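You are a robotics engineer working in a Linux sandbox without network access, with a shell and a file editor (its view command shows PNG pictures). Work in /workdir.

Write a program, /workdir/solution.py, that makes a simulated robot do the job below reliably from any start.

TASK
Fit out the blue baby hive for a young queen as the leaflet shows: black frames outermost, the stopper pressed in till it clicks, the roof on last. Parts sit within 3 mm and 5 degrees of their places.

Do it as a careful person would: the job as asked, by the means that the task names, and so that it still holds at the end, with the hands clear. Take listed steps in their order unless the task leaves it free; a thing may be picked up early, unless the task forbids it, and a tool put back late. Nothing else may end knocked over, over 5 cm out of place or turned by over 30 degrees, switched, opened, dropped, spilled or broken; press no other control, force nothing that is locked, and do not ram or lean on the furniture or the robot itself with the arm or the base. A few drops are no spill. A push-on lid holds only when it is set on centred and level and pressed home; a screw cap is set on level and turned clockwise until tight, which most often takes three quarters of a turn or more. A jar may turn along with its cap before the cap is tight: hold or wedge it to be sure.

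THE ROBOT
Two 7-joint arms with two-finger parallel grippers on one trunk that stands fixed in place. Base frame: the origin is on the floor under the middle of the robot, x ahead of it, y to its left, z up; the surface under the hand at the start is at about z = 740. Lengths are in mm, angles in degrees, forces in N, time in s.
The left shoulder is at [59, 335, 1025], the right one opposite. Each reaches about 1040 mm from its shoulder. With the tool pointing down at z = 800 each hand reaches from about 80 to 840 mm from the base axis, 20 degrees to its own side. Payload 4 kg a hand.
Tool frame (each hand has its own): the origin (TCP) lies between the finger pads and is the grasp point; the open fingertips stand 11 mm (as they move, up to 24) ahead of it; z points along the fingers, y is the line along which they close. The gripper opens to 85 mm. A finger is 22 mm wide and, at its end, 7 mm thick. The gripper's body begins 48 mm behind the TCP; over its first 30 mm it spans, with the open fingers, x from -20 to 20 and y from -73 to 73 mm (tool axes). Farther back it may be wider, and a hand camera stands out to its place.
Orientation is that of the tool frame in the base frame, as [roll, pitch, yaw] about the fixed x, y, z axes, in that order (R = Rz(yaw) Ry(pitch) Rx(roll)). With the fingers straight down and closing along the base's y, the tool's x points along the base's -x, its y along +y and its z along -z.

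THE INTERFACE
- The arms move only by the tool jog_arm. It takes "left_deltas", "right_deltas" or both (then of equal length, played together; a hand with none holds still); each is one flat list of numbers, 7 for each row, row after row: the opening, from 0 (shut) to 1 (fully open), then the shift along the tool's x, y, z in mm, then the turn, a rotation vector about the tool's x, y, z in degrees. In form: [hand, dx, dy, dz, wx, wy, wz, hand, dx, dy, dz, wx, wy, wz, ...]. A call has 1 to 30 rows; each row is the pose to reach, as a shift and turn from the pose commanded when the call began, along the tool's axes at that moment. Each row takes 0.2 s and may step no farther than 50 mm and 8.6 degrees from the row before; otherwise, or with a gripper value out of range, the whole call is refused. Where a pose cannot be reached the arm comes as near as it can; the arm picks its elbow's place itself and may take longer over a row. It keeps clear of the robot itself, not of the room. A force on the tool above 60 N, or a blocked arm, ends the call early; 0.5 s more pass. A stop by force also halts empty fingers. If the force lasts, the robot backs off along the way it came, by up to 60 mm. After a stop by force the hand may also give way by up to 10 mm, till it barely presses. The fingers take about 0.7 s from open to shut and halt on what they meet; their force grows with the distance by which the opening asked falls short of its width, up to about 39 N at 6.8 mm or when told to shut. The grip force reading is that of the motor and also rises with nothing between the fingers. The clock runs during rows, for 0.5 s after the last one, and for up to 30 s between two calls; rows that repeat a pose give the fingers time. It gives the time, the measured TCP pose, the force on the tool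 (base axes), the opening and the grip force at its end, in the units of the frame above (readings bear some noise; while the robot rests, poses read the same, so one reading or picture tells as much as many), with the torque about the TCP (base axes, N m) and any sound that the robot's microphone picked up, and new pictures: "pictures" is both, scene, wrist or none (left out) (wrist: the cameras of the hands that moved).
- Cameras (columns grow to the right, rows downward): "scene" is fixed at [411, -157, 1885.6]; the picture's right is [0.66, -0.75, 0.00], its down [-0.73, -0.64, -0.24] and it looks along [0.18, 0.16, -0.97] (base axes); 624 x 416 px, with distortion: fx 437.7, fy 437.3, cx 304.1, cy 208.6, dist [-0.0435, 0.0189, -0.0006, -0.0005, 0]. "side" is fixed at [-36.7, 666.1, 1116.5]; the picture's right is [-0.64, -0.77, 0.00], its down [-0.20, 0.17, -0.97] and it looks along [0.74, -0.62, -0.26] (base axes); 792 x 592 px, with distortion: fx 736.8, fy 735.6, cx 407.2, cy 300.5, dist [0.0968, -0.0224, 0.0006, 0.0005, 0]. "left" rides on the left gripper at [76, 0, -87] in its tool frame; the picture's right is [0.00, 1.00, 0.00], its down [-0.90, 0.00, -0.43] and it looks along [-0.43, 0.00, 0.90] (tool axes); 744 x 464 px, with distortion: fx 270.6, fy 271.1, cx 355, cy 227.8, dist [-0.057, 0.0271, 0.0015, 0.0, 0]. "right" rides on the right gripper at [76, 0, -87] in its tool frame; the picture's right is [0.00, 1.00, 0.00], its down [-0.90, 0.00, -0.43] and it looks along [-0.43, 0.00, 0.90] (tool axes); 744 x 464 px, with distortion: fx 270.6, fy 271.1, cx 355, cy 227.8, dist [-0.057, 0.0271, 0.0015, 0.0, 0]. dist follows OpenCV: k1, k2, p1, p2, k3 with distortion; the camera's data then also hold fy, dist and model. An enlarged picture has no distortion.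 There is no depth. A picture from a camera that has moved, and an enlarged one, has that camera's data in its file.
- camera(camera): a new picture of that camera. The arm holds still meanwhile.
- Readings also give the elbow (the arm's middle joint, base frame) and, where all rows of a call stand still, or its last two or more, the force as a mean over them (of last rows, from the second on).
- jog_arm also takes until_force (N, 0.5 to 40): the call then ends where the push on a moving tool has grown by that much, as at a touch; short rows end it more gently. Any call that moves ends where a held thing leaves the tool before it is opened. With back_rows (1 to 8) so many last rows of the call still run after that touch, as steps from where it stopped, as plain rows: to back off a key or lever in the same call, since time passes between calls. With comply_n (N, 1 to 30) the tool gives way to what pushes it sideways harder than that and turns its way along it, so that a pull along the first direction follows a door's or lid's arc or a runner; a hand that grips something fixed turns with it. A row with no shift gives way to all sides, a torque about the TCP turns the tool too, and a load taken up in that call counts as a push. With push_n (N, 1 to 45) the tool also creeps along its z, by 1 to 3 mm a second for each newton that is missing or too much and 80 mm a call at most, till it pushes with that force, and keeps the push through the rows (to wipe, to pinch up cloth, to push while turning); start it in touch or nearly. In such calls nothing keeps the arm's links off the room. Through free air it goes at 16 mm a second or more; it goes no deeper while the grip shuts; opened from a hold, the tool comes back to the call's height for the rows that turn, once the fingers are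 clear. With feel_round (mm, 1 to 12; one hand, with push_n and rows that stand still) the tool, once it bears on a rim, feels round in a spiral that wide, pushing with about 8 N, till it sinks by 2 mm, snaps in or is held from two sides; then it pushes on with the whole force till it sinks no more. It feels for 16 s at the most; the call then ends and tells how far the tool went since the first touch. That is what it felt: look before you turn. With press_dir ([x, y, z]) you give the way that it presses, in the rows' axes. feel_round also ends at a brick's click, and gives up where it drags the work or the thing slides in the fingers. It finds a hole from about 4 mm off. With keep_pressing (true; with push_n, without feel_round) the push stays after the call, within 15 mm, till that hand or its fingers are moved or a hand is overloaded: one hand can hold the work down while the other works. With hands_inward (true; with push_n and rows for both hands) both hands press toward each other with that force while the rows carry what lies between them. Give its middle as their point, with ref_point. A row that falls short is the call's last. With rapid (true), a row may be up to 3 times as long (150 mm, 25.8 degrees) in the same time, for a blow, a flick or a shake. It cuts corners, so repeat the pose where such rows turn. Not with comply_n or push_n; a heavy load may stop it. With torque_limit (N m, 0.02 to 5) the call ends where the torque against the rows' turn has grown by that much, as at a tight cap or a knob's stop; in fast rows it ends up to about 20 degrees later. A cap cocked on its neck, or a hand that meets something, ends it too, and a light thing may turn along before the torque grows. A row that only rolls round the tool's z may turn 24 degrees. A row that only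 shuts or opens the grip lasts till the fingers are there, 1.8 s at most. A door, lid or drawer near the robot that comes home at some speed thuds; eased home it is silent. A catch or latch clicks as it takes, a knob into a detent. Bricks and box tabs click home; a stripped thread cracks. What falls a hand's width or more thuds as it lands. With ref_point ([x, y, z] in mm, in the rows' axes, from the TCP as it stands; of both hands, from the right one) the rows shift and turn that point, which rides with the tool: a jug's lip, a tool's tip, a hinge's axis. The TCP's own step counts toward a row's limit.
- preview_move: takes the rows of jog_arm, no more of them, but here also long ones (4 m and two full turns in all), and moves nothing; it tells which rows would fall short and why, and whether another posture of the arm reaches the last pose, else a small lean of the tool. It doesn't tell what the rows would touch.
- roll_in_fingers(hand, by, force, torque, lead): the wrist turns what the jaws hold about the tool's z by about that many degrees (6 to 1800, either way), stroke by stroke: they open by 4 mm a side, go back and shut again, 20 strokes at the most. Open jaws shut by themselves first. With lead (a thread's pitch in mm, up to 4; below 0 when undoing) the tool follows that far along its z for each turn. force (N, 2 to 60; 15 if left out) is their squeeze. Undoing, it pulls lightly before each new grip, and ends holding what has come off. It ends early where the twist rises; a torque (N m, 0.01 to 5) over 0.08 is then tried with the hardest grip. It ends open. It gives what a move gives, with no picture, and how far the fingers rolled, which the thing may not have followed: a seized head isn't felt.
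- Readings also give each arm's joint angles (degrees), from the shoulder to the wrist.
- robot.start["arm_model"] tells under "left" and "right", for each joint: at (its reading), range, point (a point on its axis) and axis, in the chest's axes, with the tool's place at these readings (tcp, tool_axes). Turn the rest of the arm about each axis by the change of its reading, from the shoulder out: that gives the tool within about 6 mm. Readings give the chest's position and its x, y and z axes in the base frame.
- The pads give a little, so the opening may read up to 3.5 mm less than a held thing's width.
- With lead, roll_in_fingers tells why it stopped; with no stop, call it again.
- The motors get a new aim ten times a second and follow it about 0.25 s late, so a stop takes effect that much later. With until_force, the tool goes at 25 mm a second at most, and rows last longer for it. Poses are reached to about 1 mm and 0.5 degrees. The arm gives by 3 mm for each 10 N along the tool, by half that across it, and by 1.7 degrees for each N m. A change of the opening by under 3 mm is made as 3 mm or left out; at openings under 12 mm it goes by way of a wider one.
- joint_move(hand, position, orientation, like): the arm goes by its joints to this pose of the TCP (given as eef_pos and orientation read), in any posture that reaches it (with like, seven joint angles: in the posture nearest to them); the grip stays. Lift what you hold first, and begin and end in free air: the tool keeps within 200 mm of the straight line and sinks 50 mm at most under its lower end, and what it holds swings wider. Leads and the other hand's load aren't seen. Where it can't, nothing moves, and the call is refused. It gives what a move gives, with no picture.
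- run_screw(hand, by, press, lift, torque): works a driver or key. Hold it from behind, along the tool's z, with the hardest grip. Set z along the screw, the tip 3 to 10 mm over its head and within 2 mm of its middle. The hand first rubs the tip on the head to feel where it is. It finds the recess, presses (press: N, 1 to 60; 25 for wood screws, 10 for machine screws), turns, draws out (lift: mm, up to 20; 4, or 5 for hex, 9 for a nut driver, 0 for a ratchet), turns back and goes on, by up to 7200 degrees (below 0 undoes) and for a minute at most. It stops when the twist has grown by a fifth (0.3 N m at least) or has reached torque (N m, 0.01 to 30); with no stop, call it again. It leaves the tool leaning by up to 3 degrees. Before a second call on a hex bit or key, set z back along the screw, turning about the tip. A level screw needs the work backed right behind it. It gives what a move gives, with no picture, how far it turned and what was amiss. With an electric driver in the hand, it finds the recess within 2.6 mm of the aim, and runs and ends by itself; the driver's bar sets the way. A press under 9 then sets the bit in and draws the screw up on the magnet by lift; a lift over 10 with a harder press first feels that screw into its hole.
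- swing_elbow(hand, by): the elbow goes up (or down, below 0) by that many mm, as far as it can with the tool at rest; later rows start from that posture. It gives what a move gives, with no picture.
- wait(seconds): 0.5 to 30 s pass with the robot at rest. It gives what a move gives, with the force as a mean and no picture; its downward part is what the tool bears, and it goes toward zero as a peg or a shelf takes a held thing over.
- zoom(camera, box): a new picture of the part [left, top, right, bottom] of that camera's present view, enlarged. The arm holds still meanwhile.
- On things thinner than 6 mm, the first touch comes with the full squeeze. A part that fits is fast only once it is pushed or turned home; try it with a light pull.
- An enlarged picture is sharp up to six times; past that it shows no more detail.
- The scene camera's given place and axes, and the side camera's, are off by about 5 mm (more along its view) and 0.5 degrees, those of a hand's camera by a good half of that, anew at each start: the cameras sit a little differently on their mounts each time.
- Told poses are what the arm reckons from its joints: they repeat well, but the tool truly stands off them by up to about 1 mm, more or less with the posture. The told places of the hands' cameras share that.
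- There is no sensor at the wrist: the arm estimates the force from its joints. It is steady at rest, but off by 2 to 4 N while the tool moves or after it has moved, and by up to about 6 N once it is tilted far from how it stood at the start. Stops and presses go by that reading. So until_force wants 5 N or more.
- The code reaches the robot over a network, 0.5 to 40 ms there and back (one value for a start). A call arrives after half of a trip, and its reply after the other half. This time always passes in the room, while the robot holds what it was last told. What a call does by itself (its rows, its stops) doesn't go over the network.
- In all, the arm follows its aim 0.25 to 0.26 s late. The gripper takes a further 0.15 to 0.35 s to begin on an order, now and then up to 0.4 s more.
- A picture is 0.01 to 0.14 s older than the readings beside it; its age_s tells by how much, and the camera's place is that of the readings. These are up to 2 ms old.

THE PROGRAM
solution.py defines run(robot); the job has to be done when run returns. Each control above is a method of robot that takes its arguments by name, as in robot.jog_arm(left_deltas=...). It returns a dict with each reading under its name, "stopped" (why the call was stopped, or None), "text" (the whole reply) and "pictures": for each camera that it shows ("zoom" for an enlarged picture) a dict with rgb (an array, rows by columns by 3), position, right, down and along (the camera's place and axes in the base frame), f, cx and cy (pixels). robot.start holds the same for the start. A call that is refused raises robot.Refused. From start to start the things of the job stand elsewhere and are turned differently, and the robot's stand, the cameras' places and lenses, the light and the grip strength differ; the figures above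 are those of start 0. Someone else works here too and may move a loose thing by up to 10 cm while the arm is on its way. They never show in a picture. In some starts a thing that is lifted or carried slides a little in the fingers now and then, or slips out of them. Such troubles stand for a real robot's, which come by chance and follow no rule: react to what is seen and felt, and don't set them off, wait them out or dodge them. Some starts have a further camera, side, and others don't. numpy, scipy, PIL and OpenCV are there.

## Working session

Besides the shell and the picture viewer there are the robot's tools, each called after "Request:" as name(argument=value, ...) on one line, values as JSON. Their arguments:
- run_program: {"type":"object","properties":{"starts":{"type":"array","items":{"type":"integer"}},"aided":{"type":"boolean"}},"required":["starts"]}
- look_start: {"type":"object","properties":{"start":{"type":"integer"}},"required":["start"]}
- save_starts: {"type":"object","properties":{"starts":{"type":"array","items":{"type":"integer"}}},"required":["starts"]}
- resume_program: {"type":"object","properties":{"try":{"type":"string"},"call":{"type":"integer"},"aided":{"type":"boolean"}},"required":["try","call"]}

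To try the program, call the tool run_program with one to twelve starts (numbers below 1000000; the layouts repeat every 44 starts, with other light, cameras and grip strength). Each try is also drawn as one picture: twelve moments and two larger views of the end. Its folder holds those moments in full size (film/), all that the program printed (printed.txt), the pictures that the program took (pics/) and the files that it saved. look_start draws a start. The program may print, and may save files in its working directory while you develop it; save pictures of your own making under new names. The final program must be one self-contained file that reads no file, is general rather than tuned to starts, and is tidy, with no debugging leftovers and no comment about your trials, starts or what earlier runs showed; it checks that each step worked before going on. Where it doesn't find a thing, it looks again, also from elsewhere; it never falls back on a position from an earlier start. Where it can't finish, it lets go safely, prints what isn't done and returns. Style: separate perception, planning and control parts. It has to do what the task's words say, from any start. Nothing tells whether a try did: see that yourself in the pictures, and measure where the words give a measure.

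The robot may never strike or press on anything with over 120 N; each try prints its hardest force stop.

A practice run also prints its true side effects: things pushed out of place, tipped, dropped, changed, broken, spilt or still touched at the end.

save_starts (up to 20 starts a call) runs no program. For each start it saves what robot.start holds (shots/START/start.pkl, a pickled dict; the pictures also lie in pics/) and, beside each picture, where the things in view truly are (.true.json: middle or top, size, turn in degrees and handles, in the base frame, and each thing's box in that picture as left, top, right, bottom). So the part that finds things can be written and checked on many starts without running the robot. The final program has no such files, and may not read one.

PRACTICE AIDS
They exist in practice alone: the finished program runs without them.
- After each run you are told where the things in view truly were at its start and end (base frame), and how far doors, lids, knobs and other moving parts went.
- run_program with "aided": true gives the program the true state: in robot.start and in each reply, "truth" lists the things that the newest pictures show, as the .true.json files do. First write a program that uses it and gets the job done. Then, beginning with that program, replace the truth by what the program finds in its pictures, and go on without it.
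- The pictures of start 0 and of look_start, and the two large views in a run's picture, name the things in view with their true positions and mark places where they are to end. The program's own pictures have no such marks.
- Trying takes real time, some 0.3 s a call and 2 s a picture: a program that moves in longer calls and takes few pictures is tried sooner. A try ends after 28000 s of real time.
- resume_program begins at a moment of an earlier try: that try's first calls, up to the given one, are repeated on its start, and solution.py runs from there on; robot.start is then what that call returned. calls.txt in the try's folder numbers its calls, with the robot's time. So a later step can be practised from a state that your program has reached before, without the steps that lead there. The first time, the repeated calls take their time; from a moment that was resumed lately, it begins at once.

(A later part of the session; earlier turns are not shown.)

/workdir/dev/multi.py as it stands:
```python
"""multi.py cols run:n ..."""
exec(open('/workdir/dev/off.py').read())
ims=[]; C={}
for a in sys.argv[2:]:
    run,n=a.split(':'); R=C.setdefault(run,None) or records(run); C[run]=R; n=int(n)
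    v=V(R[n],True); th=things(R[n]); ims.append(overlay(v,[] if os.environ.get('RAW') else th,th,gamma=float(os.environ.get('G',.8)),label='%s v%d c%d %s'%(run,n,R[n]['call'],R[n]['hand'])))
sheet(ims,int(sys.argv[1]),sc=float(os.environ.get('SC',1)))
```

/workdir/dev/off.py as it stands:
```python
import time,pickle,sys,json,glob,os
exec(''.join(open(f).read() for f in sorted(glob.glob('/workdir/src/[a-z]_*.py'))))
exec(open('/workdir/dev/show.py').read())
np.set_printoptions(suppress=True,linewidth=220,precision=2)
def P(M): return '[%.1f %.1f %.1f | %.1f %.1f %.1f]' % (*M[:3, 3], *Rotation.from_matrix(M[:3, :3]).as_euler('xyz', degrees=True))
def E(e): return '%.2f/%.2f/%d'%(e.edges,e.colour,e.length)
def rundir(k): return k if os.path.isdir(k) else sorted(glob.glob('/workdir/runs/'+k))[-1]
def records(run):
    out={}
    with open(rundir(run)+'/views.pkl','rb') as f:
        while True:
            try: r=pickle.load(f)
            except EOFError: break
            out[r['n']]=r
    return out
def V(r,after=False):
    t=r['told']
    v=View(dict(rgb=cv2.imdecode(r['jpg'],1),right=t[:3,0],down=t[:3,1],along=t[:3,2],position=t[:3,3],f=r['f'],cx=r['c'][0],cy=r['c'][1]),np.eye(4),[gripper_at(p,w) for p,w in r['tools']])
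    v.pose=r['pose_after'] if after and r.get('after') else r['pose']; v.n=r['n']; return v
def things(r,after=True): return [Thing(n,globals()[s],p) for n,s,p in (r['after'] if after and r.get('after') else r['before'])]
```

```bash
cd /workdir && L(){ awk -v a=$2 -v b=$3 '{ if (match($0,/c[0-9]+/)) n=substr($0,RSTART+1,RLENGTH-1)+0; if (n>=a && n<=b) print }' runs/$1/log.txt | cut -c1-${4:-210}; }; declare -f L > dev/L.sh; L 025_start7 1005 1078 330 | grep -v hunt
```

```text
   .c1005 jog_a l t1868 [716.2, -85.1, 898.6] w 85.3 0.0 F [-0.2, -1.1, -0.7] q [47, 75, -23, 32, 82, 84, -103]   {'left hand out of reach, approached as far as the arm can': 'row 1 (row 1: the arm would meet the other arm; short by 12.0 mm and 0.0 degrees)'}
   .c1008 jog_a l t1868 [716.2, -84.9, 898.2] w 85.3 0.0 F [-0.2, -1.2, -0.8] q [47, 75, -23, 32, 82, 84, -103]   {'left hand out of reach, approached as far as the arm can': 'row 1 (row 1: the arm would meet the other arm; short by 3.0 mm and 2.0 degrees)'}
   .c1009 jog_a l t1870 [716.0, -86.5, 847.4] w 85.3 0.1 F [0.1, -0.8, 10.7] q [47, 79, -21, 33, 82, 81, -108]   
   .c1011 jog_a l t1873 [696.5, 85.0, 841.0] w 85.7 0.1 F [-1.5, -5.5, 2.6] q [-1, 53, -32, 109, 159, 36, -141]   
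   .c1012 jog_a l t1875 [699.0, 89.0, 955.6] w 85.3 0.0 F [-0.6, -1.3, -1.5] q [0, 37, -28, 106, 147, 18, -136]   
   .c1013 joint l t1878 [693.1, 86.7, 955.5] w 85.3 0.1 F [1.2, -0.7, 0.6] q [-20, 58, -72, 107, 126, 47, -92]   
   .c1014 jog_a l t1880 [692.9, 86.1, 897.5] w 85.3 0.1 F [-0.3, -0.9, 1.9] q [-19, 65, -69, 109, 135, 51, -97]   
c1015 v289 confirm_fallen comb frame True [874.6 -26.6 748.7 | -38.0 89.7 56.1]
   .c1016 jog_a l t1882 [693.1, 86.3, 897.8] w 18.0 0.0 F [-0.4, -0.8, 1.9] q [-19, 65, -69, 109, 135, 51, -97]   
   .c1017 jog_a l t1886 [902.7, 64.8, 909.4] w 18.0 0.1 F [0.2, -1.4, -0.9] q [11, 78, -76, 14, 74, 65, -24]   
   .c1018 jog_a l t1886 [902.8, 65.1, 909.7] w 18.0 0.0 F [0.3, -1.3, -0.8] q [11, 78, -76, 14, 74, 65, -24]   
   .c1019 jog_a l t1893 [917.5, 61.3, 779.8] w 18.0 0.0 F [0.3, -0.7, -1.0] q [11, 88, -71, 13, 72, 54, -24] {'until_force': 6.0} stopped in row 6 (left hand): the force on the tool changed by as much as was asked; the commanded pose now lies on the row's line, as far along as the tool got {'stopped in row 6 (left hand)': "the f
   .c1020 jog_a l t1894 [917.4, 61.0, 780.0] w 18.0 0.0 F [0.4, -0.7, -1.0] q [11, 88, -71, 13, 72, 54, -24]   
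   .c1021 jog_a l t1898 [903.6, 64.6, 909.8] w 18.0 0.2 F [-0.1, 0.1, -0.7] q [11, 78, -70, 14, 68, 64, -24]   
! take_up failed c1021
c1021 v289 plan comb frame L any w10.6 ax2 cost 48.6 skew10 open19 [917.1 61.2 774.2 | -165.3 30.2 -176.0] (array([ 0., -0., -0.]), array([ 0., -0., -0.])) cpu 1.3
! plan L any w10.6 ax2 cost 48.6 skew10 open19
   .c1022 jog_a l t1901 [903.6, 64.7, 909.8] w 85.3 0.1 F [-0.1, 0.2, -0.7] q [11, 78, -70, 14, 68, 64, -24]   
   .c1023 jog_a l t1903 [891.2, 69.2, 966.7] w 85.3 0.1 F [-0.6, -1.1, 0.6] q [11, 73, -69, 14, 66, 68, -24]   
   .c1024 joint l t1908 [827.8, 199.1, 955.1] w 85.3 0.1 F [-0.1, -2.1, -0.3] q [-18, 88, -113, 21, 53, 82, 73]   
   .c1025 jog_a l t1910 [828.0, 198.5, 894.9] w 85.3 0.0 F [0.2, -2.2, 0.2] q [-18, 93, -114, 24, 56, 79, 75]   
   .c1027 jog_a l t1913 [799.5, 44.8, 894.7] w 85.3 0.1 F [-0.9, -0.3, -0.6] q [6, 66, -53, 45, 56, 60, -22]   
   .c1028 jog_a l t1914 [799.6, 44.9, 895.0] w 85.3 0.1 F [-0.9, -0.3, -0.6] q [6, 66, -53, 45, 56, 60, -22]   
   .c1030 jog_a l t1918 [715.9, -85.6, 894.6] w 85.3 0.1 F [0.0, -0.5, -0.2] q [52, 74, 0, 32, 61, 78, -101]   {'left hand out of reach, approached as far as the arm can': 'row 15 (row 15: the arm would meet the other arm; short by 3.0 mm and 1.0 degrees)'}
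   .c1031 jog_a l t1919 [716.1, -85.4, 895.1] w 85.3 0.1 F [0.0, -0.5, -0.2] q [52, 74, 0, 32, 61, 77, -101]   
   .c1033 jog_a l t1923 [698.7, 89.2, 897.9] w 85.3 0.2 F [0.3, -1.5, 1.3] q [2, 43, -25, 109, 160, 26, -147]   
   .c1034 jog_a l t1924 [698.3, 89.0, 955.4] w 85.3 0.2 F [0.4, -1.8, -0.7] q [1, 36, -27, 106, 148, 18, -137]   
   .c1035 joint l t1927 [693.8, 86.7, 954.6] w 85.3 0.1 F [-0.4, -0.9, -0.3] q [-20, 58, -72, 107, 125, 48, -91]   
   .c1036 jog_a l t1929 [693.3, 86.4, 897.6] w 85.3 0.0 F [0.1, -2.0, 0.4] q [-19, 65, -70, 109, 135, 51, -97]   
c1037 v293 confirm_fallen comb frame True [874.7 -26.7 749.3 | -38.2 89.7 55.9]
   .c1038 jog_a l t1931 [693.3, 86.4, 897.6] w 18.7 0.1 F [0.1, -2.0, 0.4] q [-19, 65, -69, 109, 135, 51, -97]   
   .c1039 jog_a l t1932 [693.6, 86.3, 963.2] w 18.7 0.1 F [0.2, -1.9, -0.2] q [-20, 57, -72, 106, 123, 47, -90]   
   .c1040 joint l t1944 [889.1, 69.9, 968.9] w 18.7 0.1 F [1.1, -1.8, 0.0] q [10, 75, -90, 15, -93, -71, -26]   
   .c1041 jog_a l t1945 [902.7, 66.1, 909.3] w 18.7 0.1 F [-0.2, -0.7, -1.4] q [10, 80, -89, 16, -92, -66, -26]   
   .c1042 jog_a l t1952 [917.1, 61.6, 774.7] w 18.7 0.0 F [-0.4, -0.4, 1.1] q [11, 90, -88, 13, -92, -56, -24] {'until_force': 6.0}  
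   .c1043 jog_a l t1953 [917.3, 61.5, 776.3] w 11.9 41.8 F [0.3, -1.3, 3.3] q [11, 90, -88, 13, -92, -56, -24]   
   .c1044 jog_a l t1955 [917.9, 61.0, 799.6] w 11.9 41.9 F [-0.1, -0.2, -0.6] q [12, 88, -88, 11, -93, -58, -23]   
   .c1045 jog_a l t1959 [900.8, 66.1, 919.0] w 11.9 41.6 F [-0.1, -1.9, 0.1] q [11, 79, -88, 14, -94, -67, -25]   
c1046 v294 track comb frame True ['0.92/0.97/771'] 
! meet c1046 v294 w18.0 ax0
   .c1047 jog_a l t1961 [863.5, 77.0, 1044.6] w 11.9 41.5 F [0.7, -0.6, -1.4] q [11, 68, -89, 13, -96, -78, -25]   
   .c1050 jog_a l t1968 [567.6, 151.1, 1031.1] w 11.9 42.0 F [0.0, -0.9, 0.7] q [-40, 27, -53, 130, -145, 27, -161]   
   .c1051 jog_a l t1969 [567.5, 151.7, 979.1] w 11.9 41.5 F [-0.5, -1.4, 0.0] q [-31, 33, -42, 134, -152, 38, -150]   
   .c1052 jog_a r t1970 [520.0, -340.2, 1040.0] w 85.3 0.0 F [0.4, -0.8, 0.2] q [-73, 35, -103, 122, 74, 48, -66]   
   .c1053 joint r t1975 [464.8, -230.3, 1134.4] w 85.3 0.2 F [-0.6, 3.5, -0.2] q [-101, 38, -116, 131, 4, 8, -142]   
   .c1054 jog_a r t1976 [464.9, -230.1, 1134.5] w 85.3 0.1 F [-0.9, 3.5, -0.4] q [-101, 38, -116, 131, 4, 8, -142]   
   .c1055 jog_a l t1978 [567.5, 1.2, 980.0] w 11.9 41.8 F [-0.2, -1.1, 0.6] q [14, 30, -20, 128, -176, 41, -153]   
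   .c1057 jog_a r t1986 [492.8, -88.0, 1067.7] w 85.3 0.0 F [-0.2, 2.3, 0.5] q [-49, 20, -80, 136, -4, -24, -151] {'until_force': 6.0}  
c1058 v296 track comb frame True ['0.82/1.00/1008', '0.94/0.90/234'] 
c1058 v296 meet True hold moved [-0.66 -2.46 -1.84  1.33 -0.97  1.42]
   .c1059 jog_a r t1988 [492.8, -88.0, 1067.8] w 32.0 0.1 F [-0.3, 2.4, 0.6] q [-49, 20, -80, 136, -4, -24, -151]   
   .c1060 jog_a r t1992 [556.6, -39.7, 1029.1] w 32.0 0.0 F [-2.5, 1.8, 0.6] q [-21, 31, -58, 128, -10, -30, -140] {'until_force': 6.0}  
   .c1061 jog_a r t1994 [556.5, -39.8, 1029.1] w 18.0 42.3 F [-2.7, 1.7, 0.8] q [-21, 31, -58, 128, -10, -30, -140]   
   .c1062 jog_a l t1996 [567.6, 1.5, 979.5] w 24.8 0.3 F [0.4, -0.8, 0.7] q [13, 30, -20, 128, -176, 41, -153]   
   .c1063 jog_a l t1998 [503.5, 51.9, 1016.8] w 24.8 0.0 F [0.7, -0.5, 0.2] q [6, 18, -23, 139, -170, 40, -159]   
   .c1064 jog_a l t2001 [502.9, 202.4, 1015.8] w 24.8 0.1 F [-0.3, -1.5, 1.3] q [-42, 18, -36, 142, -124, 43, -176]   
   .c1065 jog_a r t2004 [556.7, -189.6, 1029.5] w 18.0 41.8 F [-0.6, 2.8, 0.3] q [-60, 41, -76, 131, 11, -16, -138]   
   .c1066 jog_a l t2006 [517.6, 327.4, 1037.0] w 24.8 0.0 F [0.1, -0.7, -0.3] q [-87, 6, -87, 125, -174, -12, -176]   {'left hand out of reach, approached as far as the arm can': 'row 12 (row 12: joint 5, 7 at its end (1 is at the shoulder); short by 4.0 mm and 3.0 degrees)'}
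   .c1067 jog_a l t2007 [517.5, 327.3, 1036.9] w 24.8 0.1 F [0.1, -0.7, -0.2] q [-87, 6, -87, 125, -174, -11, -176]   
   .c1068 joint l t2021 [520.0, 339.8, 1039.3] w 24.8 0.1 F [-1.3, 0.0, -0.6] q [-73, 35, -103, 122, 75, 48, -67]   
   .c1069 jog_a l t2022 [520.0, 339.7, 1039.5] w 24.8 0.0 F [-1.4, 0.0, -0.7] q [-73, 35, -103, 122, 75, 48, -67]   
   .c1070 jog_a l t2024 [519.9, 339.7, 1039.4] w 85.3 0.2 F [-1.3, 0.0, -0.7] q [-73, 35, -103, 122, 75, 48, -67]   
   .c1071 jog_a l t2028 [559.4, 173.1, 973.1] w 85.3 0.0 F [0.3, -1.1, 0.6] q [-59, 71, -84, 124, 125, 10, -50]   
   .c1072 jog_a l t2028 [559.4, 173.2, 973.1] w 85.3 0.0 F [0.3, -1.1, 0.6] q [-59, 71, -84, 124, 125, 10, -50]   
   .c1073 jog_a r t2030 [556.4, -189.8, 1061.6] w 18.0 41.7 F [-1.2, 2.3, -0.7] q [-64, 38, -82, 128, 9, -10, -140]   
   .c1074 joint r t2038 [620.2, -50.3, 1114.2] w 18.0 41.9 F [-0.9, -1.9, 1.1] q [-2, 39, -72, 70, 61, 76, -55]   
   .c1075 jog_a r t2040 [620.2, -50.1, 986.0] w 18.0 41.7 F [0.3, 2.0, 1.0] q [-3, 45, -66, 87, 70, 62, -69]   
c1077 v298 track hive False ['0.11/0.40/3664'] [698.9 -37.9 739.9 | -0.1 0.0 -81.4]
! c1077 the hive is not where it was
   .c1078 jog_a r t2042 [620.2, -50.5, 1026.8] w 18.0 41.7 F [-0.6, 0.5, 1.3] q [-4, 43, -69, 82, 67, 66, -64]   
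! hive again c1078 left
```

```bash
cd /workdir && python3 dev/multi.py 2 025_start7:283 025_start7:284 025_start7:291 025_start7:293 025_start7:295 025_start7:296
```

```text
(no output)
```

View /workdir/m.png

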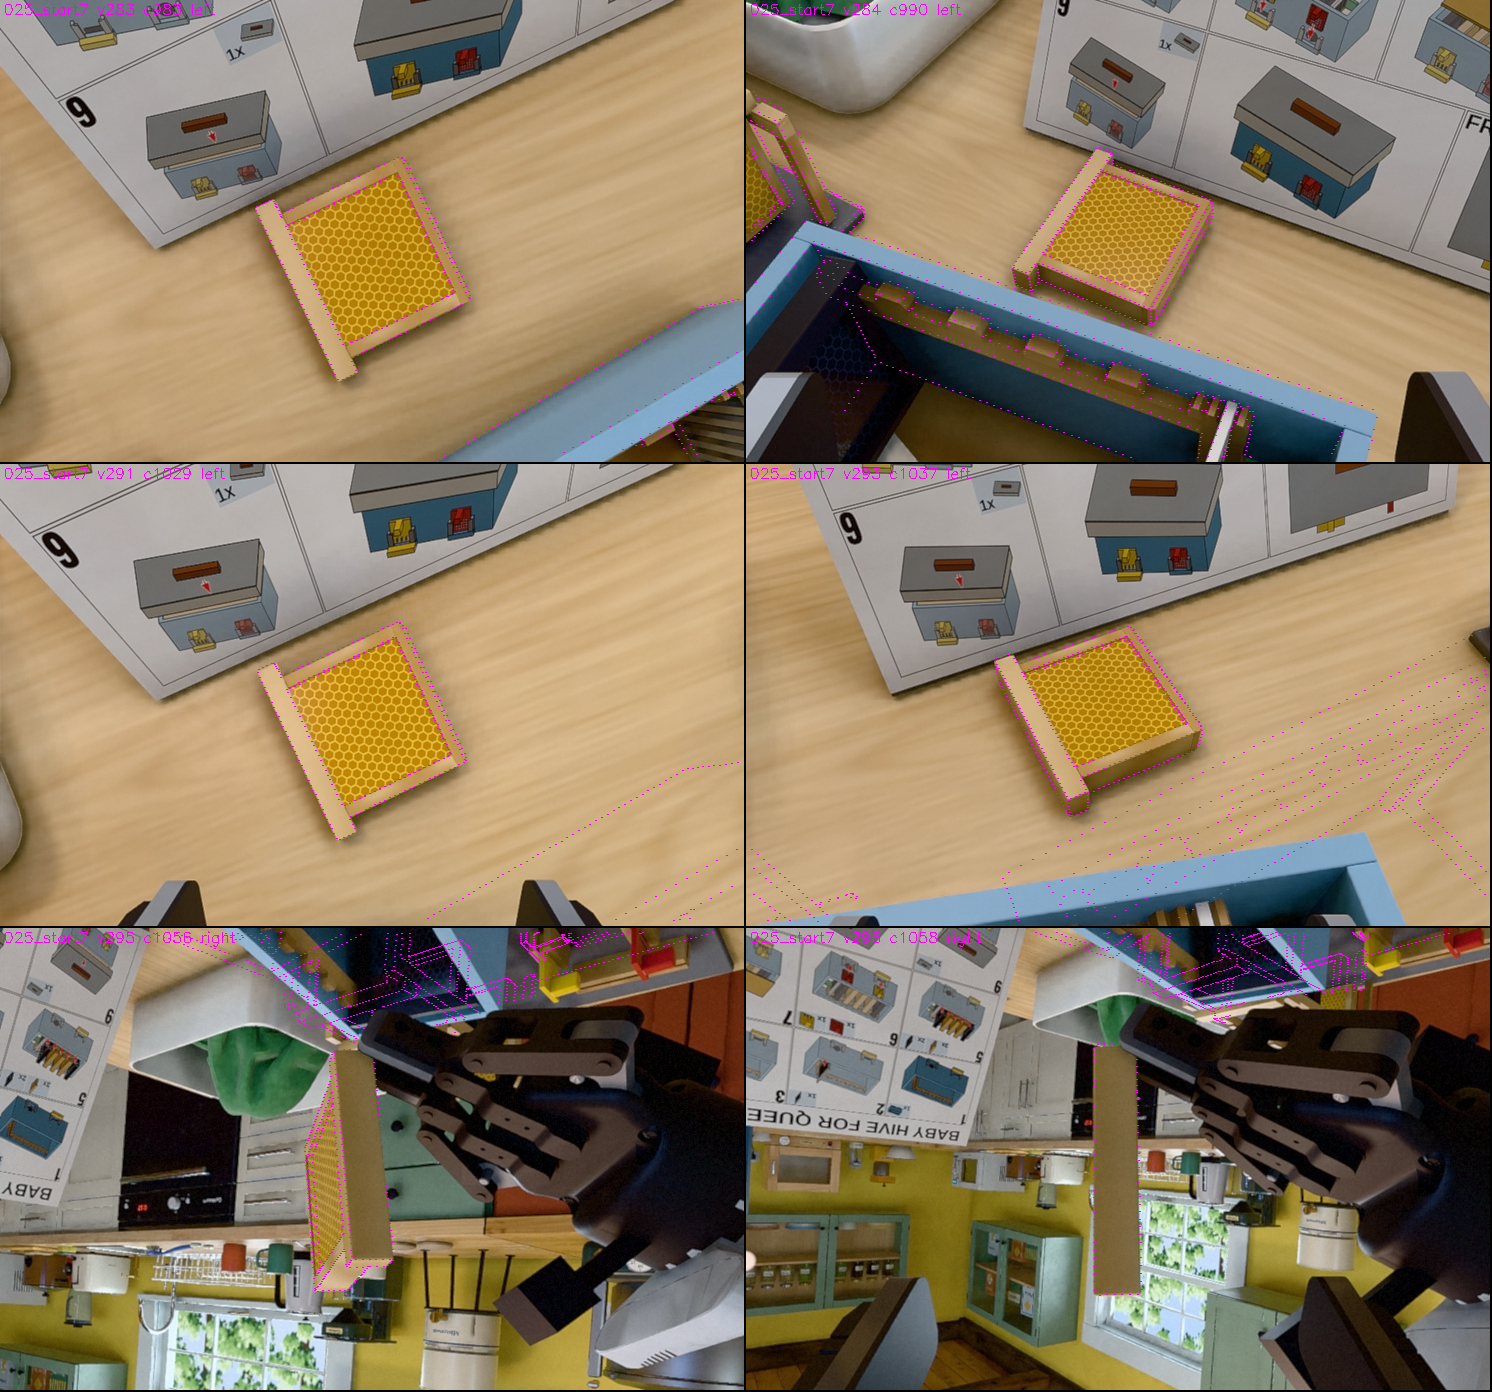

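```bash
cd /workdir && . dev/L.sh; for a in "025_start1 688 712 735 759 784" "025_start4 172 198 224 251 277 304 863 874 885 899 953" "025_start9 129 153 662 780 886 906" "025_start7 727 741 2017 2028"; do set -- $a; r=$1; shift; for c in $@; do echo "--- $r $c"; grep -B30 "take_up failed c$c\$" runs/$r/log.txt | grep -E ' plan .*cpu|until_force' | tail -2 | cut -c1-290; grep -B4 "take_up failed c$c\$" runs/$r/log.txt | grep -v until | head -3 | cut -c1-100; done; done
```

```text
--- 025_start1 688
c665 v170 plan comb frame L any w10.6 ax2 cost 28.7 skew0 open25 [756.1 90.3 880.4 | 177.8 -20.1 -7.0] (array([ 0., -0., -0.]), array([ 0., -0., -0.])) cpu 1.6
   .c683 jog_a l t1369 [756.1, 90.5, 880.1] w 24.8 0.0 F [0.4, 0.0, 1.8] q [0, 64, -58, 56, 63, 65, -41] {'until_force': 6.0}  
   .c685 jog_a l t1372 [756.1, 90.4, 880.1] w 16.0 0.1 F [0.6, 0.1, 1.9] q [0, 64, -58, 56, 63, 65, 
   .c686 jog_a l t1373 [756.1, 90.4, 880.1] w 24.8 0.1 F [0.4, 0.3, 2.1] q [0, 64, -58, 56, 63, 65, 
   .c687 jog_a l t1374 [756.1, 90.4, 880.1] w 24.8 0.0 F [0.5, 0.1, 2.1] q [0, 64, -58, 56, 63, 65, 
--- 025_start1 712
c688 v174 plan comb frame L any w10.6 ax2 cost 28.7 skew0 open25 [756.0 90.3 880.3 | -178.5 20.0 172.8] (array([ 0., -0., -0.]), array([ 0., -0., -0.])) cpu 1.0
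   .c707 jog_a l t1416 [756.0, 90.5, 879.9] w 24.5 0.0 F [-0.2, -0.8, 0.6] q [38, 58, 45, 58, -43, 58, -170] {'until_force': 6.0}  
   .c709 jog_a l t1420 [756.0, 90.6, 879.9] w 16.0 0.2 F [-0.1, -0.7, 0.6] q [38, 58, 45, 58, -43, 5
   .c710 jog_a l t1421 [756.0, 90.6, 879.9] w 24.8 0.1 F [0.0, -0.8, 0.7] q [38, 58, 45, 58, -43, 58
   .c711 jog_a l t1422 [756.0, 90.6, 879.9] w 24.8 0.1 F [-0.2, -0.9, 0.6] q [38, 58, 45, 58, -43, 5
--- 025_start1 735
c712 v178 plan comb frame L any w10.6 ax2 cost 28.7 skew0 open25 [756.1 90.3 879.8 | 178.2 -19.9 -7.1] (array([ 0., -0., -0.]), array([ 0., -0., -0.])) cpu 1.4
   .c730 jog_a l t1464 [756.4, 90.8, 880.6] w 24.0 0.1 F [3.0, -0.8, 1.9] q [3, 60, -44, 56, 48, 58, -36] {'until_force': 6.0}  
   .c732 jog_a l t1468 [756.4, 90.9, 880.6] w 16.0 0.0 F [3.2, -0.8, 1.9] q [3, 60, -44, 56, 48, 58,
   .c733 jog_a l t1469 [756.4, 90.9, 880.6] w 24.8 0.1 F [3.3, -0.8, 1.7] q [3, 60, -44, 56, 48, 58,
   .c734 jog_a l t1470 [756.4, 90.9, 880.6] w 24.8 0.1 F [3.2, -0.6, 1.8] q [3, 60, -44, 56, 48, 58,
--- 025_start1 759
c735 v182 plan comb frame L any w10.6 ax2 cost 28.7 skew0 open25 [756.5 90.5 880.8 | -177.2 20.0 173.0] (array([ 0., -0., -0.]), array([ 0., -0., -0.])) cpu 1.7
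   .c754 jog_a l t1513 [756.7, 90.4, 880.5] w 24.8 0.1 F [1.8, 0.8, 0.0] q [36, 57, 42, 58, -42, 57, -170] {'until_force': 6.0}  
   .c756 jog_a l t1516 [756.7, 90.4, 880.5] w 16.0 0.0 F [1.9, 0.6, 0.2] q [36, 57, 42, 58, -42, 57,
   .c757 jog_a l t1518 [756.7, 90.4, 880.5] w 24.8 0.1 F [1.7, 0.8, 0.3] q [36, 57, 42, 58, -42, 57,
   .c758 jog_a l t1518 [756.7, 90.4, 880.5] w 24.8 0.2 F [1.9, 0.8, 0.2] q [36, 57, 42, 58, -42, 57,
--- 025_start1 784
c759 v186 plan comb frame R any w10.6 ax2 cost 48.5 skew0 open25 [749.5 92.1 890.4 | -176.1 34.9 174.3] (array([ 0., -0., -0.]), array([ 0., -0., -0.])) cpu 2.2
   .c779 jog_a r t1568 [748.4, 92.6, 890.4] w 24.5 0.0 F [-1.3, 1.3, 0.3] q [29, 72, -54, 37, 84, 74, 108] {'until_force': 6.0}  
   .c781 jog_a r t1571 [748.4, 92.6, 890.4] w 16.0 0.1 F [-1.7, 1.2, 0.5] q [29, 72, -54, 37, 84, 74
   .c782 jog_a r t1572 [748.4, 92.7, 890.4] w 24.8 0.1 F [-1.5, 1.1, 0.3] q [29, 72, -54, 37, 84, 74
   .c783 jog_a r t1573 [748.4, 92.6, 890.4] w 24.8 0.0 F [-1.7, 1.5, 0.4] q [29, 72, -54, 37, 84, 74
--- 025_start4 172
c148 v39 plan queen excluder R any w4.0 ax0 cost 9.7 skew10 open26 [457.6 76.9 746.6 | 104.8 -0.1 64.8] (array([-26.26,  12.33,   7.64]), array([ 0., -0., -0.])) cpu 3.2
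   .c167 jog_a r t393 [456.3, 76.3, 747.6] w 25.6 0.1 F [0.8, 1.8, 0.6] q [67, 80, -17, 76, 86, 93, -67] {'until_force': 6.0}  
   .c169 jog_a r t397 [457.2, 76.2, 752.0] w 12.8 0.5 F [1.0, 1.5, 1.0] q [68, 80, -16, 76, 86, 94, 
   .c170 jog_a r t398 [457.2, 76.2, 752.0] w 25.9 0.0 F [1.1, 1.6, 1.1] q [68, 80, -16, 76, 86, 94, 
   .c171 jog_a r t400 [430.2, 89.1, 755.1] w 25.9 0.1 F [0.4, 1.1, 0.5] q [70, 80, -18, 75, 84, 96, 
--- 025_start4 198
c172 v43 plan queen excluder L any w4.0 ax0 cost 8.2 skew5 open26 [463.8 57.0 747.3 | -105.0 0.4 -55.0] (array([-23.69, -16.69,   7.77]), array([ 0.,  0., -0.])) cpu 4.3
   .c193 jog_a l t464 [466.3, 57.8, 746.3] w 26.4 0.0 F [-0.1, 0.2, 1.8] q [60, 77, -15, 93, 82, 91, -82] {'until_force': 6.0}  
   .c195 jog_a l t467 [467.5, 57.7, 751.0] w 12.8 0.4 F [0.5, 1.1, 1.1] q [60, 77, -15, 92, 82, 92, 
   .c196 jog_a l t469 [467.5, 57.7, 751.0] w 25.9 0.1 F [0.5, 1.1, 1.3] q [60, 77, -15, 92, 82, 92, 
   .c197 jog_a l t471 [443.2, 41.0, 754.7] w 25.9 0.0 F [-0.1, 1.0, 1.4] q [63, 76, -16, 91, 79, 94,
--- 025_start4 224
c198 v47 plan queen excluder R any w4.0 ax0 cost 9.4 skew10 open26 [462.4 59.2 746.6 | 104.7 0.2 109.8] (array([-27.31,  -9.81,   7.62]), array([ 0.,  0., -0.])) cpu 4.7
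   .c219 jog_a r t530 [462.8, 58.0, 747.8] w 25.9 0.0 F [0.3, 0.5, 0.7] q [55, 78, -13, 122, 141, 98, -93] {'until_force': 6.0}  
   .c221 jog_a r t534 [464.0, 59.5, 752.7] w 12.8 0.2 F [0.2, 0.9, 1.7] q [56, 78, -13, 122, 141, 10
   .c222 jog_a r t535 [464.0, 59.5, 752.8] w 25.9 0.1 F [0.2, 0.9, 1.9] q [56, 78, -13, 122, 141, 10
   .c223 jog_a r t537 [435.3, 48.6, 754.7] w 25.9 0.1 F [1.4, 0.5, 0.2] q [57, 78, -15, 126, 138, 10
--- 025_start4 251
c224 v51 plan queen excluder L any w4.0 ax0 cost 9.9 skew5 open26 [457.2 68.3 747.3 | -105.1 0.2 -84.1] (array([-28.81,  -3.  ,   7.82]), array([ 0.,  0., -0.])) cpu 4.6
   .c246 jog_a l t599 [458.3, 69.7, 747.4] w 25.9 0.0 F [0.1, 0.4, 2.4] q [58, 78, -15, 122, 112, 96, -103] {'until_force': 6.0}  
   .c248 jog_a l t602 [459.2, 69.4, 749.9] w 12.8 0.1 F [0.0, 0.5, 1.4] q [59, 79, -14, 122, 111, 97
   .c249 jog_a l t604 [459.2, 69.4, 749.9] w 25.9 0.1 F [0.1, 0.5, 1.5] q [59, 79, -14, 122, 111, 97
   .c250 jog_a l t606 [429.2, 66.7, 754.7] w 25.9 0.1 F [0.7, 0.4, 2.6] q [61, 78, -17, 124, 108, 98
--- 025_start4 277
c251 v55 plan queen excluder R any w4.0 ax0 cost 9.9 skew10 open26 [458.1 69.6 747.2 | 105.0 -0.3 95.2] (array([-28.85,  -2.69,   7.78]), array([ 0.,  0., -0.])) cpu 5.1
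   .c272 jog_a r t665 [459.8, 68.9, 747.6] w 25.9 0.1 F [1.1, 1.8, 0.6] q [56, 78, -24, 109, 122, 98, -83] {'until_force': 6.0}  
   .c274 jog_a r t669 [460.6, 69.3, 750.8] w 12.8 0.0 F [1.9, 1.5, -0.6] q [57, 79, -23, 108, 122, 9
   .c275 jog_a r t670 [460.6, 69.3, 750.9] w 25.9 0.1 F [1.9, 1.4, -0.3] q [57, 79, -23, 108, 122, 9
   .c276 jog_a r t672 [430.3, 65.9, 755.0] w 25.9 0.0 F [1.2, 1.3, 1.4] q [59, 78, -26, 112, 119, 10
--- 025_start4 304
c277 v59 plan queen excluder L any w4.0 ax0 cost 9.4 skew10 open26 [466.8 54.5 747.2 | 104.9 -0.3 140.5] (array([-18.43, -22.38,   7.7 ]), array([ 0.,  0., -0.])) cpu 6.4
   .c302 jog_a l t731 [444.5, 89.6, 973.7] w 25.9 0.1 F [1.0, -0.7, 1.1] q [13, 60, -87, 139, 107, 117, -176] {'until_force': 6.0}  {'left hand out of reach, approached as far as the arm can': 'row 2 (row 2: joint 6, 7 at its end (1 is at the shoulder); short by 25.0 mm and 0.0 degrees)'}
   .c301 jog_a l t730 [442.8, 82.7, 977.6] w 25.9 0.0 F [0.8, -0.8, 1.0] q [14, 60, -87, 138, 107, 1
   .c303 jog_a l t732 [440.5, 89.5, 976.9] w 25.9 0.1 F [0.8, -0.2, 1.2] q [13, 59, -88, 139, 106, 1
   .c304 jog_a l t737 [436.4, -54.7, 1079.9] w 25.9 0.0 F [1.3, 2.0, 1.6] q [27, 42, -76, 108, 98, 1
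--- 025_start4 863
c853 v193 plan comb frame L own w18.0 ax0 cost 0.0 skew0 open32 [753.7 185.1 857.2 | -178.2 -39.7 0.1] (array([ 0.,  0., -0.]), array([ 0.,  0., -0.])) cpu 0.1
   .c861 jog_a l t1898 [756.4, 181.0, 863.6] w 31.7 0.0 F [-0.2, 0.5, 2.6] q [-12, 58, -54, 89, 100, 46, -85] {'until_force': 6.0} stopped in row 3 (left hand): the force on the tool changed by as much as was asked; the commanded pose now lies on the row's line, as far along as the tool go
   .c860 jog_a l t1896 [755.7, 182.5, 897.4] w 31.7 0.1 F [0.2, 0.1, 1.0] q [-14, 56, -57, 88, 95, 4
   .c862 jog_a l t1899 [756.5, 181.1, 863.6] w 31.7 0.1 F [0.1, 0.4, 2.6] q [-12, 58, -54, 89, 100, 
   .c863 jog_a l t1901 [756.5, 181.6, 905.3] w 31.7 0.0 F [0.3, 0.3, 1.4] q [-13, 55, -56, 87, 94, 4
--- 025_start4 874
c863 v195 plan comb frame L own w18.0 ax0 cost 0.0 skew0 open32 [756.2 182.4 857.7 | -179.7 -40.0 -0.7] (array([ 0., -0., -0.]), array([ 0., -0., -0.])) cpu 0.5
   .c872 jog_a l t1915 [757.0, 181.7, 863.8] w 32.0 0.3 F [1.1, 1.1, 1.8] q [-12, 58, -54, 89, 100, 47, -85] {'until_force': 6.0} stopped in row 3 (left hand): the force on the tool changed by as much as was asked; the commanded pose now lies on the row's line, as far along as the tool got
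   .c871 jog_a l t1913 [756.7, 182.8, 897.6] w 32.0 0.1 F [0.1, 0.7, 2.2] q [-13, 56, -56, 87, 94, 4
   .c873 jog_a l t1916 [757.1, 181.7, 863.8] w 32.0 0.1 F [1.2, 1.0, 1.6] q [-12, 58, -54, 89, 100, 
   .c874 jog_a l t1918 [757.1, 182.2, 906.0] w 32.0 0.1 F [0.4, 1.0, 1.4] q [-13, 55, -56, 87, 93, 4
--- 025_start4 885
c874 v197 plan comb frame L own w18.0 ax0 cost 0.0 skew3 open50 [756.4 182.6 857.6 | 153.9 -31.4 42.9] (array([ 0., -0., -0.]), array([ 0., -0., -0.])) cpu 4.2
   .c883 jog_a l t1935 [756.5, 182.3, 874.4] w 50.4 0.0 F [-0.6, 0.6, 1.9] q [-12, 57, -54, 88, 96, 46, -118] {'until_force': 6.0} stopped in row 2 (left hand): the force on the tool changed by as much as was asked; the commanded pose now lies on the row's line, as far along as the tool go
   .c882 jog_a l t1932 [755.9, 182.8, 913.3] w 50.4 0.0 F [-0.9, 1.1, 1.1] q [-14, 54, -57, 86, 91, 
   .c884 jog_a l t1936 [756.5, 182.5, 874.5] w 50.4 0.0 F [-0.3, 0.9, 1.7] q [-12, 57, -54, 88, 96, 
   .c885 jog_a l t1938 [756.4, 183.1, 914.4] w 50.4 0.1 F [-0.3, 0.4, 0.2] q [-13, 54, -56, 86, 90, 
--- 025_start4 899
c885 v199 plan comb frame L own w18.0 ax0 cost 0.0 skew4 open50 [756.3 182.9 857.6 | -153.8 -31.3 -43.9] (array([ 0., -0., -0.]), array([ 0., -0., -0.])) cpu 4.6
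   .c894 jog_a l t1957 [756.3, 182.6, 857.7] w 50.4 0.4 F [0.0, 0.7, 1.0] q [-11, 58, -51, 89, 100, 44, -51] {'until_force': 6.0}  
   .c896 jog_a l t1961 [757.1, 175.6, 866.0] w 22.7 0.0 F [0.1, 0.2, 0.2] q [-11, 57, -51, 89, 99, 4
   .c897 jog_a l t1963 [757.1, 175.6, 866.0] w 49.9 0.1 F [0.1, 0.1, 0.1] q [-11, 57, -51, 89, 99, 4
   .c898 jog_a l t1964 [757.1, 175.7, 866.0] w 49.9 0.1 F [0.2, 0.2, 0.0] q [-11, 57, -51, 89, 99, 4
--- 025_start4 953
c940 v211 plan comb frame L own w18.0 ax0 cost 1.5 skew10 open32 [689.9 18.4 861.3 | -165.1 -30.0 -2.4] (array([ 0.,  0., -0.]), array([ 0.,  0., -0.])) cpu 1.7
   .c948 jog_a l t2073 [690.7, 18.3, 862.0] w 32.3 0.1 F [-0.1, 1.0, 1.6] q [25, 59, -34, 63, 67, 67, -74] {'until_force': 6.0}  
   .c950 jog_a l t2076 [690.3, 18.6, 861.8] w 23.2 0.0 F [-0.8, -0.1, 1.2] q [24, 59, -34, 64, 67, 6
   .c951 jog_a l t2078 [690.3, 18.5, 861.8] w 32.3 0.0 F [-0.8, 0.0, 1.3] q [24, 59, -34, 64, 67, 67
   .c952 jog_a l t2079 [690.3, 18.5, 861.8] w 32.3 0.0 F [-0.6, 0.0, 1.2] q [24, 59, -34, 64, 67, 67
--- 025_start9 129
c105 v29 plan queen excluder L any w4.0 ax0 cost 13.5 skew7 open26 [687.6 272.3 795.6 | -131.3 19.7 -178.9] (array([-7.12, 22.41, 18.63]), array([ 0., -0., -0.])) cpu 3.3
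   .c124 jog_a l t286 [687.8, 272.5, 795.0] w 26.4 0.1 F [-1.8, 2.2, -1.7] q [-34, 68, -33, 75, 150, -47, 49] {'until_force': 6.0}  
   .c126 jog_a l t289 [688.8, 270.9, 800.4] w 12.7 0.2 F [-2.0, 1.1, -1.0] q [-34, 68, -33, 74, 150,
   .c127 jog_a l t291 [688.8, 271.0, 800.4] w 25.7 0.1 F [-2.0, 1.0, -1.0] q [-34, 68, -33, 74, 150,
   .c128 jog_a l t293 [680.6, 295.0, 813.9] w 25.7 0.1 F [-1.9, 1.2, -1.7] q [-36, 66, -33, 76, 150,
--- 025_start9 153
c129 v33 plan queen excluder L any w4.0 ax0 cost 14.0 skew7 open26 [674.2 281.4 799.4 | -131.2 19.7 -178.9] (array([ 0., -0., -0.]), array([ 0., -0., -0.])) cpu 3.9
   .c148 jog_a l t342 [675.9, 280.1, 799.7] w 25.7 0.1 F [-1.9, 1.0, -0.1] q [-34, 67, -33, 74, 152, -51, 50] {'until_force': 6.0}  
   .c150 jog_a l t346 [675.5, 279.8, 803.7] w 12.7 0.0 F [-2.3, 0.5, -1.6] q [-34, 67, -32, 74, 152,
   .c151 jog_a l t347 [675.6, 279.8, 803.8] w 26.0 0.1 F [-2.3, 0.4, -1.6] q [-34, 67, -32, 74, 152,
   .c152 jog_a l t348 [675.6, 279.8, 803.8] w 26.0 0.1 F [-2.3, 0.5, -1.6] q [-34, 67, -32, 74, 152,
--- 025_start9 662
c638 v163 plan comb frame R any w10.6 ax2 cost 16.3 skew10 open33 [679.2 132.2 824.3 | 104.9 0.6 80.8] (array([-28.61,   4.7 ,   7.72]), array([ 0., -0., -0.])) cpu 2.3
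   .c657 jog_a r t1316 [679.0, 133.7, 824.4] w 32.5 0.1 F [-0.2, -0.8, 1.2] q [44, 78, -30, 66, 120, 81, -42] {'until_force': 6.0}  
   .c659 jog_a r t1318 [679.4, 133.9, 823.8] w 15.5 0.1 F [0.6, -2.8, -0.7] q [44, 78, -30, 66, 120,
   .c660 jog_a r t1320 [679.3, 133.7, 824.9] w 32.9 0.1 F [0.4, -2.8, -1.4] q [44, 78, -30, 66, 120,
   .c661 jog_a r t1322 [650.8, 139.1, 832.3] w 32.9 0.1 F [-0.8, -1.5, 0.5] q [45, 76, -32, 69, 119,
--- 025_start9 780
c755 v195 plan comb frame R any w10.6 ax2 cost 16.3 skew10 open33 [678.4 131.8 824.2 | 104.9 0.6 80.9] (array([-28.62,   4.65,   7.72]), array([ 0., -0., -0.])) cpu 5.9
   .c775 jog_a r t1590 [679.0, 133.6, 824.8] w 31.9 0.0 F [-0.2, -1.7, 0.1] q [44, 78, -30, 66, 120, 81, -42] {'until_force': 6.0}  
   .c777 jog_a r t1593 [679.0, 133.4, 824.4] w 15.5 0.1 F [1.8, -2.0, 1.1] q [44, 78, -30, 66, 120, 
   .c778 jog_a r t1594 [679.0, 133.4, 824.4] w 32.9 0.0 F [1.7, -2.0, 1.1] q [44, 78, -30, 66, 120, 
   .c779 jog_a r t1596 [650.8, 138.7, 832.5] w 32.9 0.1 F [0.0, -2.9, -0.5] q [46, 76, -31, 69, 118,
--- 025_start9 886
c870 v226 plan comb frame L any w10.6 ax2 cost 25.1 skew5 open43 [675.7 132.5 824.3 | -105.0 -0.8 -84.0] (array([ 0.,  0., -0.]), array([ 0.,  0., -0.])) cpu 6.0
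   .c881 jog_a l t1843 [669.9, 143.5, 821.6] w 42.5 0.1 F [-0.5, 2.0, 2.5] q [8, 72, -33, 118, 156, 93, -64] {'until_force': 6.0}  
   .c883 jog_a l t1846 [669.7, 143.7, 821.7] w 16.1 0.2 F [-0.2, 1.8, 1.6] q [7, 72, -33, 118, 156, 
   .c884 jog_a l t1847 [669.7, 143.7, 821.7] w 42.8 0.1 F [-0.2, 1.8, 1.6] q [7, 72, -33, 118, 156, 
   .c885 jog_a l t1848 [669.7, 143.7, 821.7] w 42.8 0.0 F [-0.2, 1.8, 1.6] q [7, 72, -33, 118, 156, 
--- 025_start9 906
c886 v228 plan comb frame R any w18.0 ax0 cost 23.3 skew0 open32 [673.4 143.1 823.5 | 179.9 -61.0 -14.0] (array([ 0., -0., -0.]), array([ 0., -0., -0.])) cpu 1.7
   .c904 jog_a r t1884 [680.2, 133.3, 869.6] w 32.5 0.5 F [-0.6, -1.9, 3.3] q [37, 70, -44, 65, 111, 77, -116] {'until_force': 6.0} stopped in row 2 (right hand): the force on the tool changed by as much as was asked; the commanded pose now lies on the row's line, as far along as the tool 
   .c903 jog_a r t1881 [680.1, 133.2, 895.7] w 32.5 0.0 F [0.1, -0.9, 2.6] q [36, 68, -44, 65, 109, 
   .c905 jog_a r t1884 [680.2, 133.4, 869.6] w 32.5 0.1 F [-1.6, -1.4, 2.3] q [37, 70, -44, 65, 111,
   .c906 jog_a r t1886 [681.4, 133.5, 909.7] w 32.5 0.1 F [-0.3, -1.8, 0.1] q [36, 67, -44, 64, 108,
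--- 025_start7 727
c714 v191 plan black frame L own w18.0 ax0 cost 0.0 skew12 open50 [690.4 43.5 869.6 | -151.8 -33.6 -16.0] (array([ 0.,  0., -0.]), array([ 0.,  0., -0.])) cpu 1.1
   .c722 jog_a l t1458 [690.4, 43.4, 869.7] w 50.0 0.0 F [0.7, 0.2, 1.3] q [31, 55, -20, 72, 70, 61, -74] {'until_force': 6.0}  
   .c724 jog_a l t1460 [690.1, 43.6, 869.4] w 22.7 0.0 F [-0.3, -0.6, -0.4] q [31, 55, -20, 73, 70, 
   .c725 jog_a l t1462 [690.1, 43.5, 869.6] w 50.0 0.0 F [-0.3, -1.9, 0.5] q [31, 55, -20, 73, 70, 6
   .c726 jog_a l t1463 [690.1, 43.6, 869.4] w 50.0 0.0 F [-0.3, -1.9, 0.5] q [31, 55, -20, 73, 70, 6
--- 025_start7 741
c727 v193 plan black frame L own w18.0 ax0 cost 1.5 skew4 open50 [694.0 48.7 871.0 | -160.7 -23.9 -34.9] (array([ 0.,  0., -0.]), array([ 0.,  0., -0.])) cpu 1.9
   .c736 jog_a l t1479 [693.5, 49.2, 870.4] w 50.0 0.0 F [1.0, -0.5, 0.0] q [15, 51, -32, 77, 64, 49, -42] {'until_force': 6.0}  
   .c738 jog_a l t1483 [695.4, 46.1, 879.2] w 22.7 0.2 F [-0.7, 0.2, 0.6] q [15, 50, -32, 77, 63, 49
   .c739 jog_a l t1484 [695.4, 46.1, 879.2] w 50.0 0.1 F [-0.7, 0.1, 0.6] q [15, 50, -32, 77, 63, 49
   .c740 jog_a l t1485 [695.4, 46.1, 879.2] w 50.0 0.1 F [-0.7, 0.1, 0.5] q [15, 50, -32, 77, 63, 49
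--- 025_start7 2017
c2007 v601 plan comb frame L own w18.0 ax0 cost 0.0 skew0 open32 [670.4 116.6 861.1 | 179.3 -40.0 -10.8] (array([ 0., -0., -0.]), array([ 0., -0., -0.])) cpu 0.1
   .c2015 jog_a l t3377 [671.7, 115.4, 872.9] w 32.0 0.0 F [-0.3, -0.2, 1.7] q [34, 38, 16, 105, 40, -2, -53] {'until_force': 6.0} stopped in row 3 (left hand): the force on the tool changed by as much as was asked; the commanded pose now lies on the row's line, as far along as the tool go
   .c2014 jog_a l t3374 [669.3, 116.3, 901.3] w 32.0 0.0 F [0.4, -1.8, -0.1] q [29, 35, 9, 103, 41, 
   .c2016 jog_a l t3378 [671.5, 115.4, 872.9] w 32.0 0.2 F [-0.3, -0.2, 1.6] q [34, 38, 16, 105, 40,
   .c2017 jog_a l t3380 [671.5, 115.5, 912.5] w 32.0 0.0 F [0.1, -1.9, -1.6] q [28, 34, 7, 103, 40, 
--- 025_start7 2028
c2017 v603 plan comb frame L own w18.0 ax0 cost 0.0 skew0 open32 [670.0 116.1 861.3 | -179.4 -40.2 -11.8] (array([ 0., -0., -0.]), array([ 0., -0., -0.])) cpu 0.7
   .c2026 jog_a l t3392 [670.7, 115.7, 872.9] w 31.7 0.5 F [-0.5, -1.1, 2.1] q [34, 38, 16, 105, 37, -2, -51] {'until_force': 6.0} stopped in row 2 (left hand): the force on the tool changed by as much as was asked; the commanded pose now lies on the row's line, as far along as the tool go
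   .c2025 jog_a l t3390 [669.7, 116.4, 901.1] w 31.7 0.1 F [-0.1, -0.1, -0.2] q [30, 35, 10, 104, 39
   .c2027 jog_a l t3393 [670.4, 115.8, 872.9] w 31.7 0.1 F [-0.4, -1.0, 2.2] q [34, 38, 16, 105, 37,
   .c2028 jog_a l t3395 [670.0, 116.3, 912.4] w 31.7 0.1 F [0.1, -0.3, -1.6] q [28, 33, 8, 103, 38, 
```

```bash
cd /workdir && for a in "025_start1 684 708 731 755 780" "025_start4 168 194 220 247 273 895 949" "025_start9 125 149 658 776 882" "025_start7 723 737"; do set -- $a; r=$1; shift; for c in $@; do echo -n "$r "; grep "\.c$c " runs/$r/log.txt | cut -c1-200; done; done; echo; grep -h -A1 'until_force' runs/025_start*/log.txt | grep -E ' w [0-9.]+ (2[5-9]|[34][0-9])\.' | grep -v until | awk '{print $9}' | sort -n | uniq -c | tr '\n' ' '
```

```text
025_start1    .c684 jog_a l t1370 [756.1, 90.4, 880.1] w 0.0 24.7 F [0.4, 0.1, 2.0] q [0, 64, -58, 56, 63, 65, -41]   
025_start1    .c708 jog_a l t1418 [756.0, 90.6, 879.9] w 0.0 22.7 F [-0.2, -0.7, 0.8] q [38, 58, 45, 58, -43, 58, -170]   
025_start1    .c731 jog_a l t1466 [756.4, 90.9, 880.6] w 0.0 23.8 F [3.1, -0.9, 2.0] q [3, 60, -44, 56, 48, 58, -36]   
025_start1    .c755 jog_a l t1514 [756.7, 90.4, 880.5] w 0.0 25.5 F [1.9, 0.6, 0.2] q [36, 57, 42, 58, -42, 57, -170]   
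025_start1    .c780 jog_a r t1569 [748.4, 92.6, 890.4] w 0.0 22.7 F [-1.5, 1.2, 0.5] q [29, 72, -54, 37, 84, 74, 108]   
025_start4    .c168 jog_a r t395 [457.2, 76.2, 751.9] w 7.2 39.1 F [0.9, 1.4, 5.9] q [68, 80, -17, 75, 86, 94, -68]   
025_start4    .c194 jog_a l t465 [467.0, 57.6, 750.9] w 6.7 39.7 F [-1.7, -0.6, 7.8] q [60, 77, -15, 92, 82, 93, -82]   
025_start4    .c220 jog_a r t532 [463.7, 59.5, 752.4] w 6.7 39.4 F [1.3, 1.8, 5.8] q [56, 78, -13, 122, 141, 100, -92]   
025_start4    .c247 jog_a l t600 [459.3, 69.3, 750.4] w 7.7 39.6 F [0.4, 1.1, 7.0] q [59, 79, -14, 122, 111, 97, -104]   
025_start4    .c273 jog_a r t667 [460.3, 69.4, 751.1] w 7.2 39.3 F [1.5, 1.5, 5.6] q [57, 79, -23, 108, 122, 99, -83]   
025_start4    .c895 jog_a l t1959 [756.6, 175.4, 866.6] w 0.0 29.4 F [-0.4, -4.4, 9.3] q [-11, 57, -52, 89, 99, 44, -50]   
025_start4    .c949 jog_a l t2075 [690.0, 17.7, 862.4] w 20.0 39.7 F [-1.4, -0.7, 3.8] q [24, 58, -34, 64, 68, 66, -74]   
025_start9    .c125 jog_a l t288 [688.5, 270.6, 800.4] w 10.8 42.5 F [-1.0, 0.1, 4.8] q [-34, 68, -34, 74, 150, -48, 48]   
025_start9    .c149 jog_a l t343 [675.4, 279.4, 803.6] w 7.8 43.1 F [-1.2, 1.0, 3.9] q [-34, 67, -32, 74, 152, -52, 50]   
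025_start9    .c658 jog_a r t1317 [679.4, 133.8, 825.1] w 13.3 42.7 F [0.2, -1.8, 2.3] q [44, 78, -30, 66, 120, 81, -42]   
025_start9    .c776 jog_a r t1592 [678.9, 133.5, 825.6] w 13.3 42.8 F [0.1, -1.7, 2.9] q [44, 78, -30, 66, 120, 82, -42]   
025_start9    .c882 jog_a l t1844 [669.7, 143.7, 821.8] w 0.0 34.6 F [-0.3, 1.7, 1.6] q [7, 72, -33, 118, 156, 93, -64]   
025_start7    .c723 jog_a l t1459 [690.5, 42.5, 872.0] w 20.5 41.4 F [-0.2, -0.3, 1.8] q [31, 54, -20, 72, 70, 61, -74]   
025_start7    .c737 jog_a l t1481 [695.4, 46.2, 879.1] w 0.0 31.9 F [0.3, -0.9, 7.6] q [15, 50, -33, 77, 64, 49, -42]   

      9 0.0       9 4.0       3 4.1       1 4.7       2 5.9       3 6.0       5 6.1       1 6.4       4 6.7       1 6.8       3 7.2       1 7.7       1 7.8       2 9.9       1 10.0       3 10.1       1 10.8      16 11.9      12 12.0       3 12.1       2 13.3      45 15.8       2 15.9       5 16.0       2 16.1       8 17.9     115 18.0       1 18.3       2 18.4       1 18.7       2 19.4       1 19.5       1 20.0       1 20.2       1 20.5       1 29.6       2 31.2       2 31.6       2 31.7       2 31.9       3 40.0 
```

```bash
cd /workdir && python3 dev/multi.py 2 025_start1:171 025_start1:172 025_start4:41 025_start4:43 025_start4:194 025_start4:195 025_start9:162 025_start9:163
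```

```text
(no output)
```

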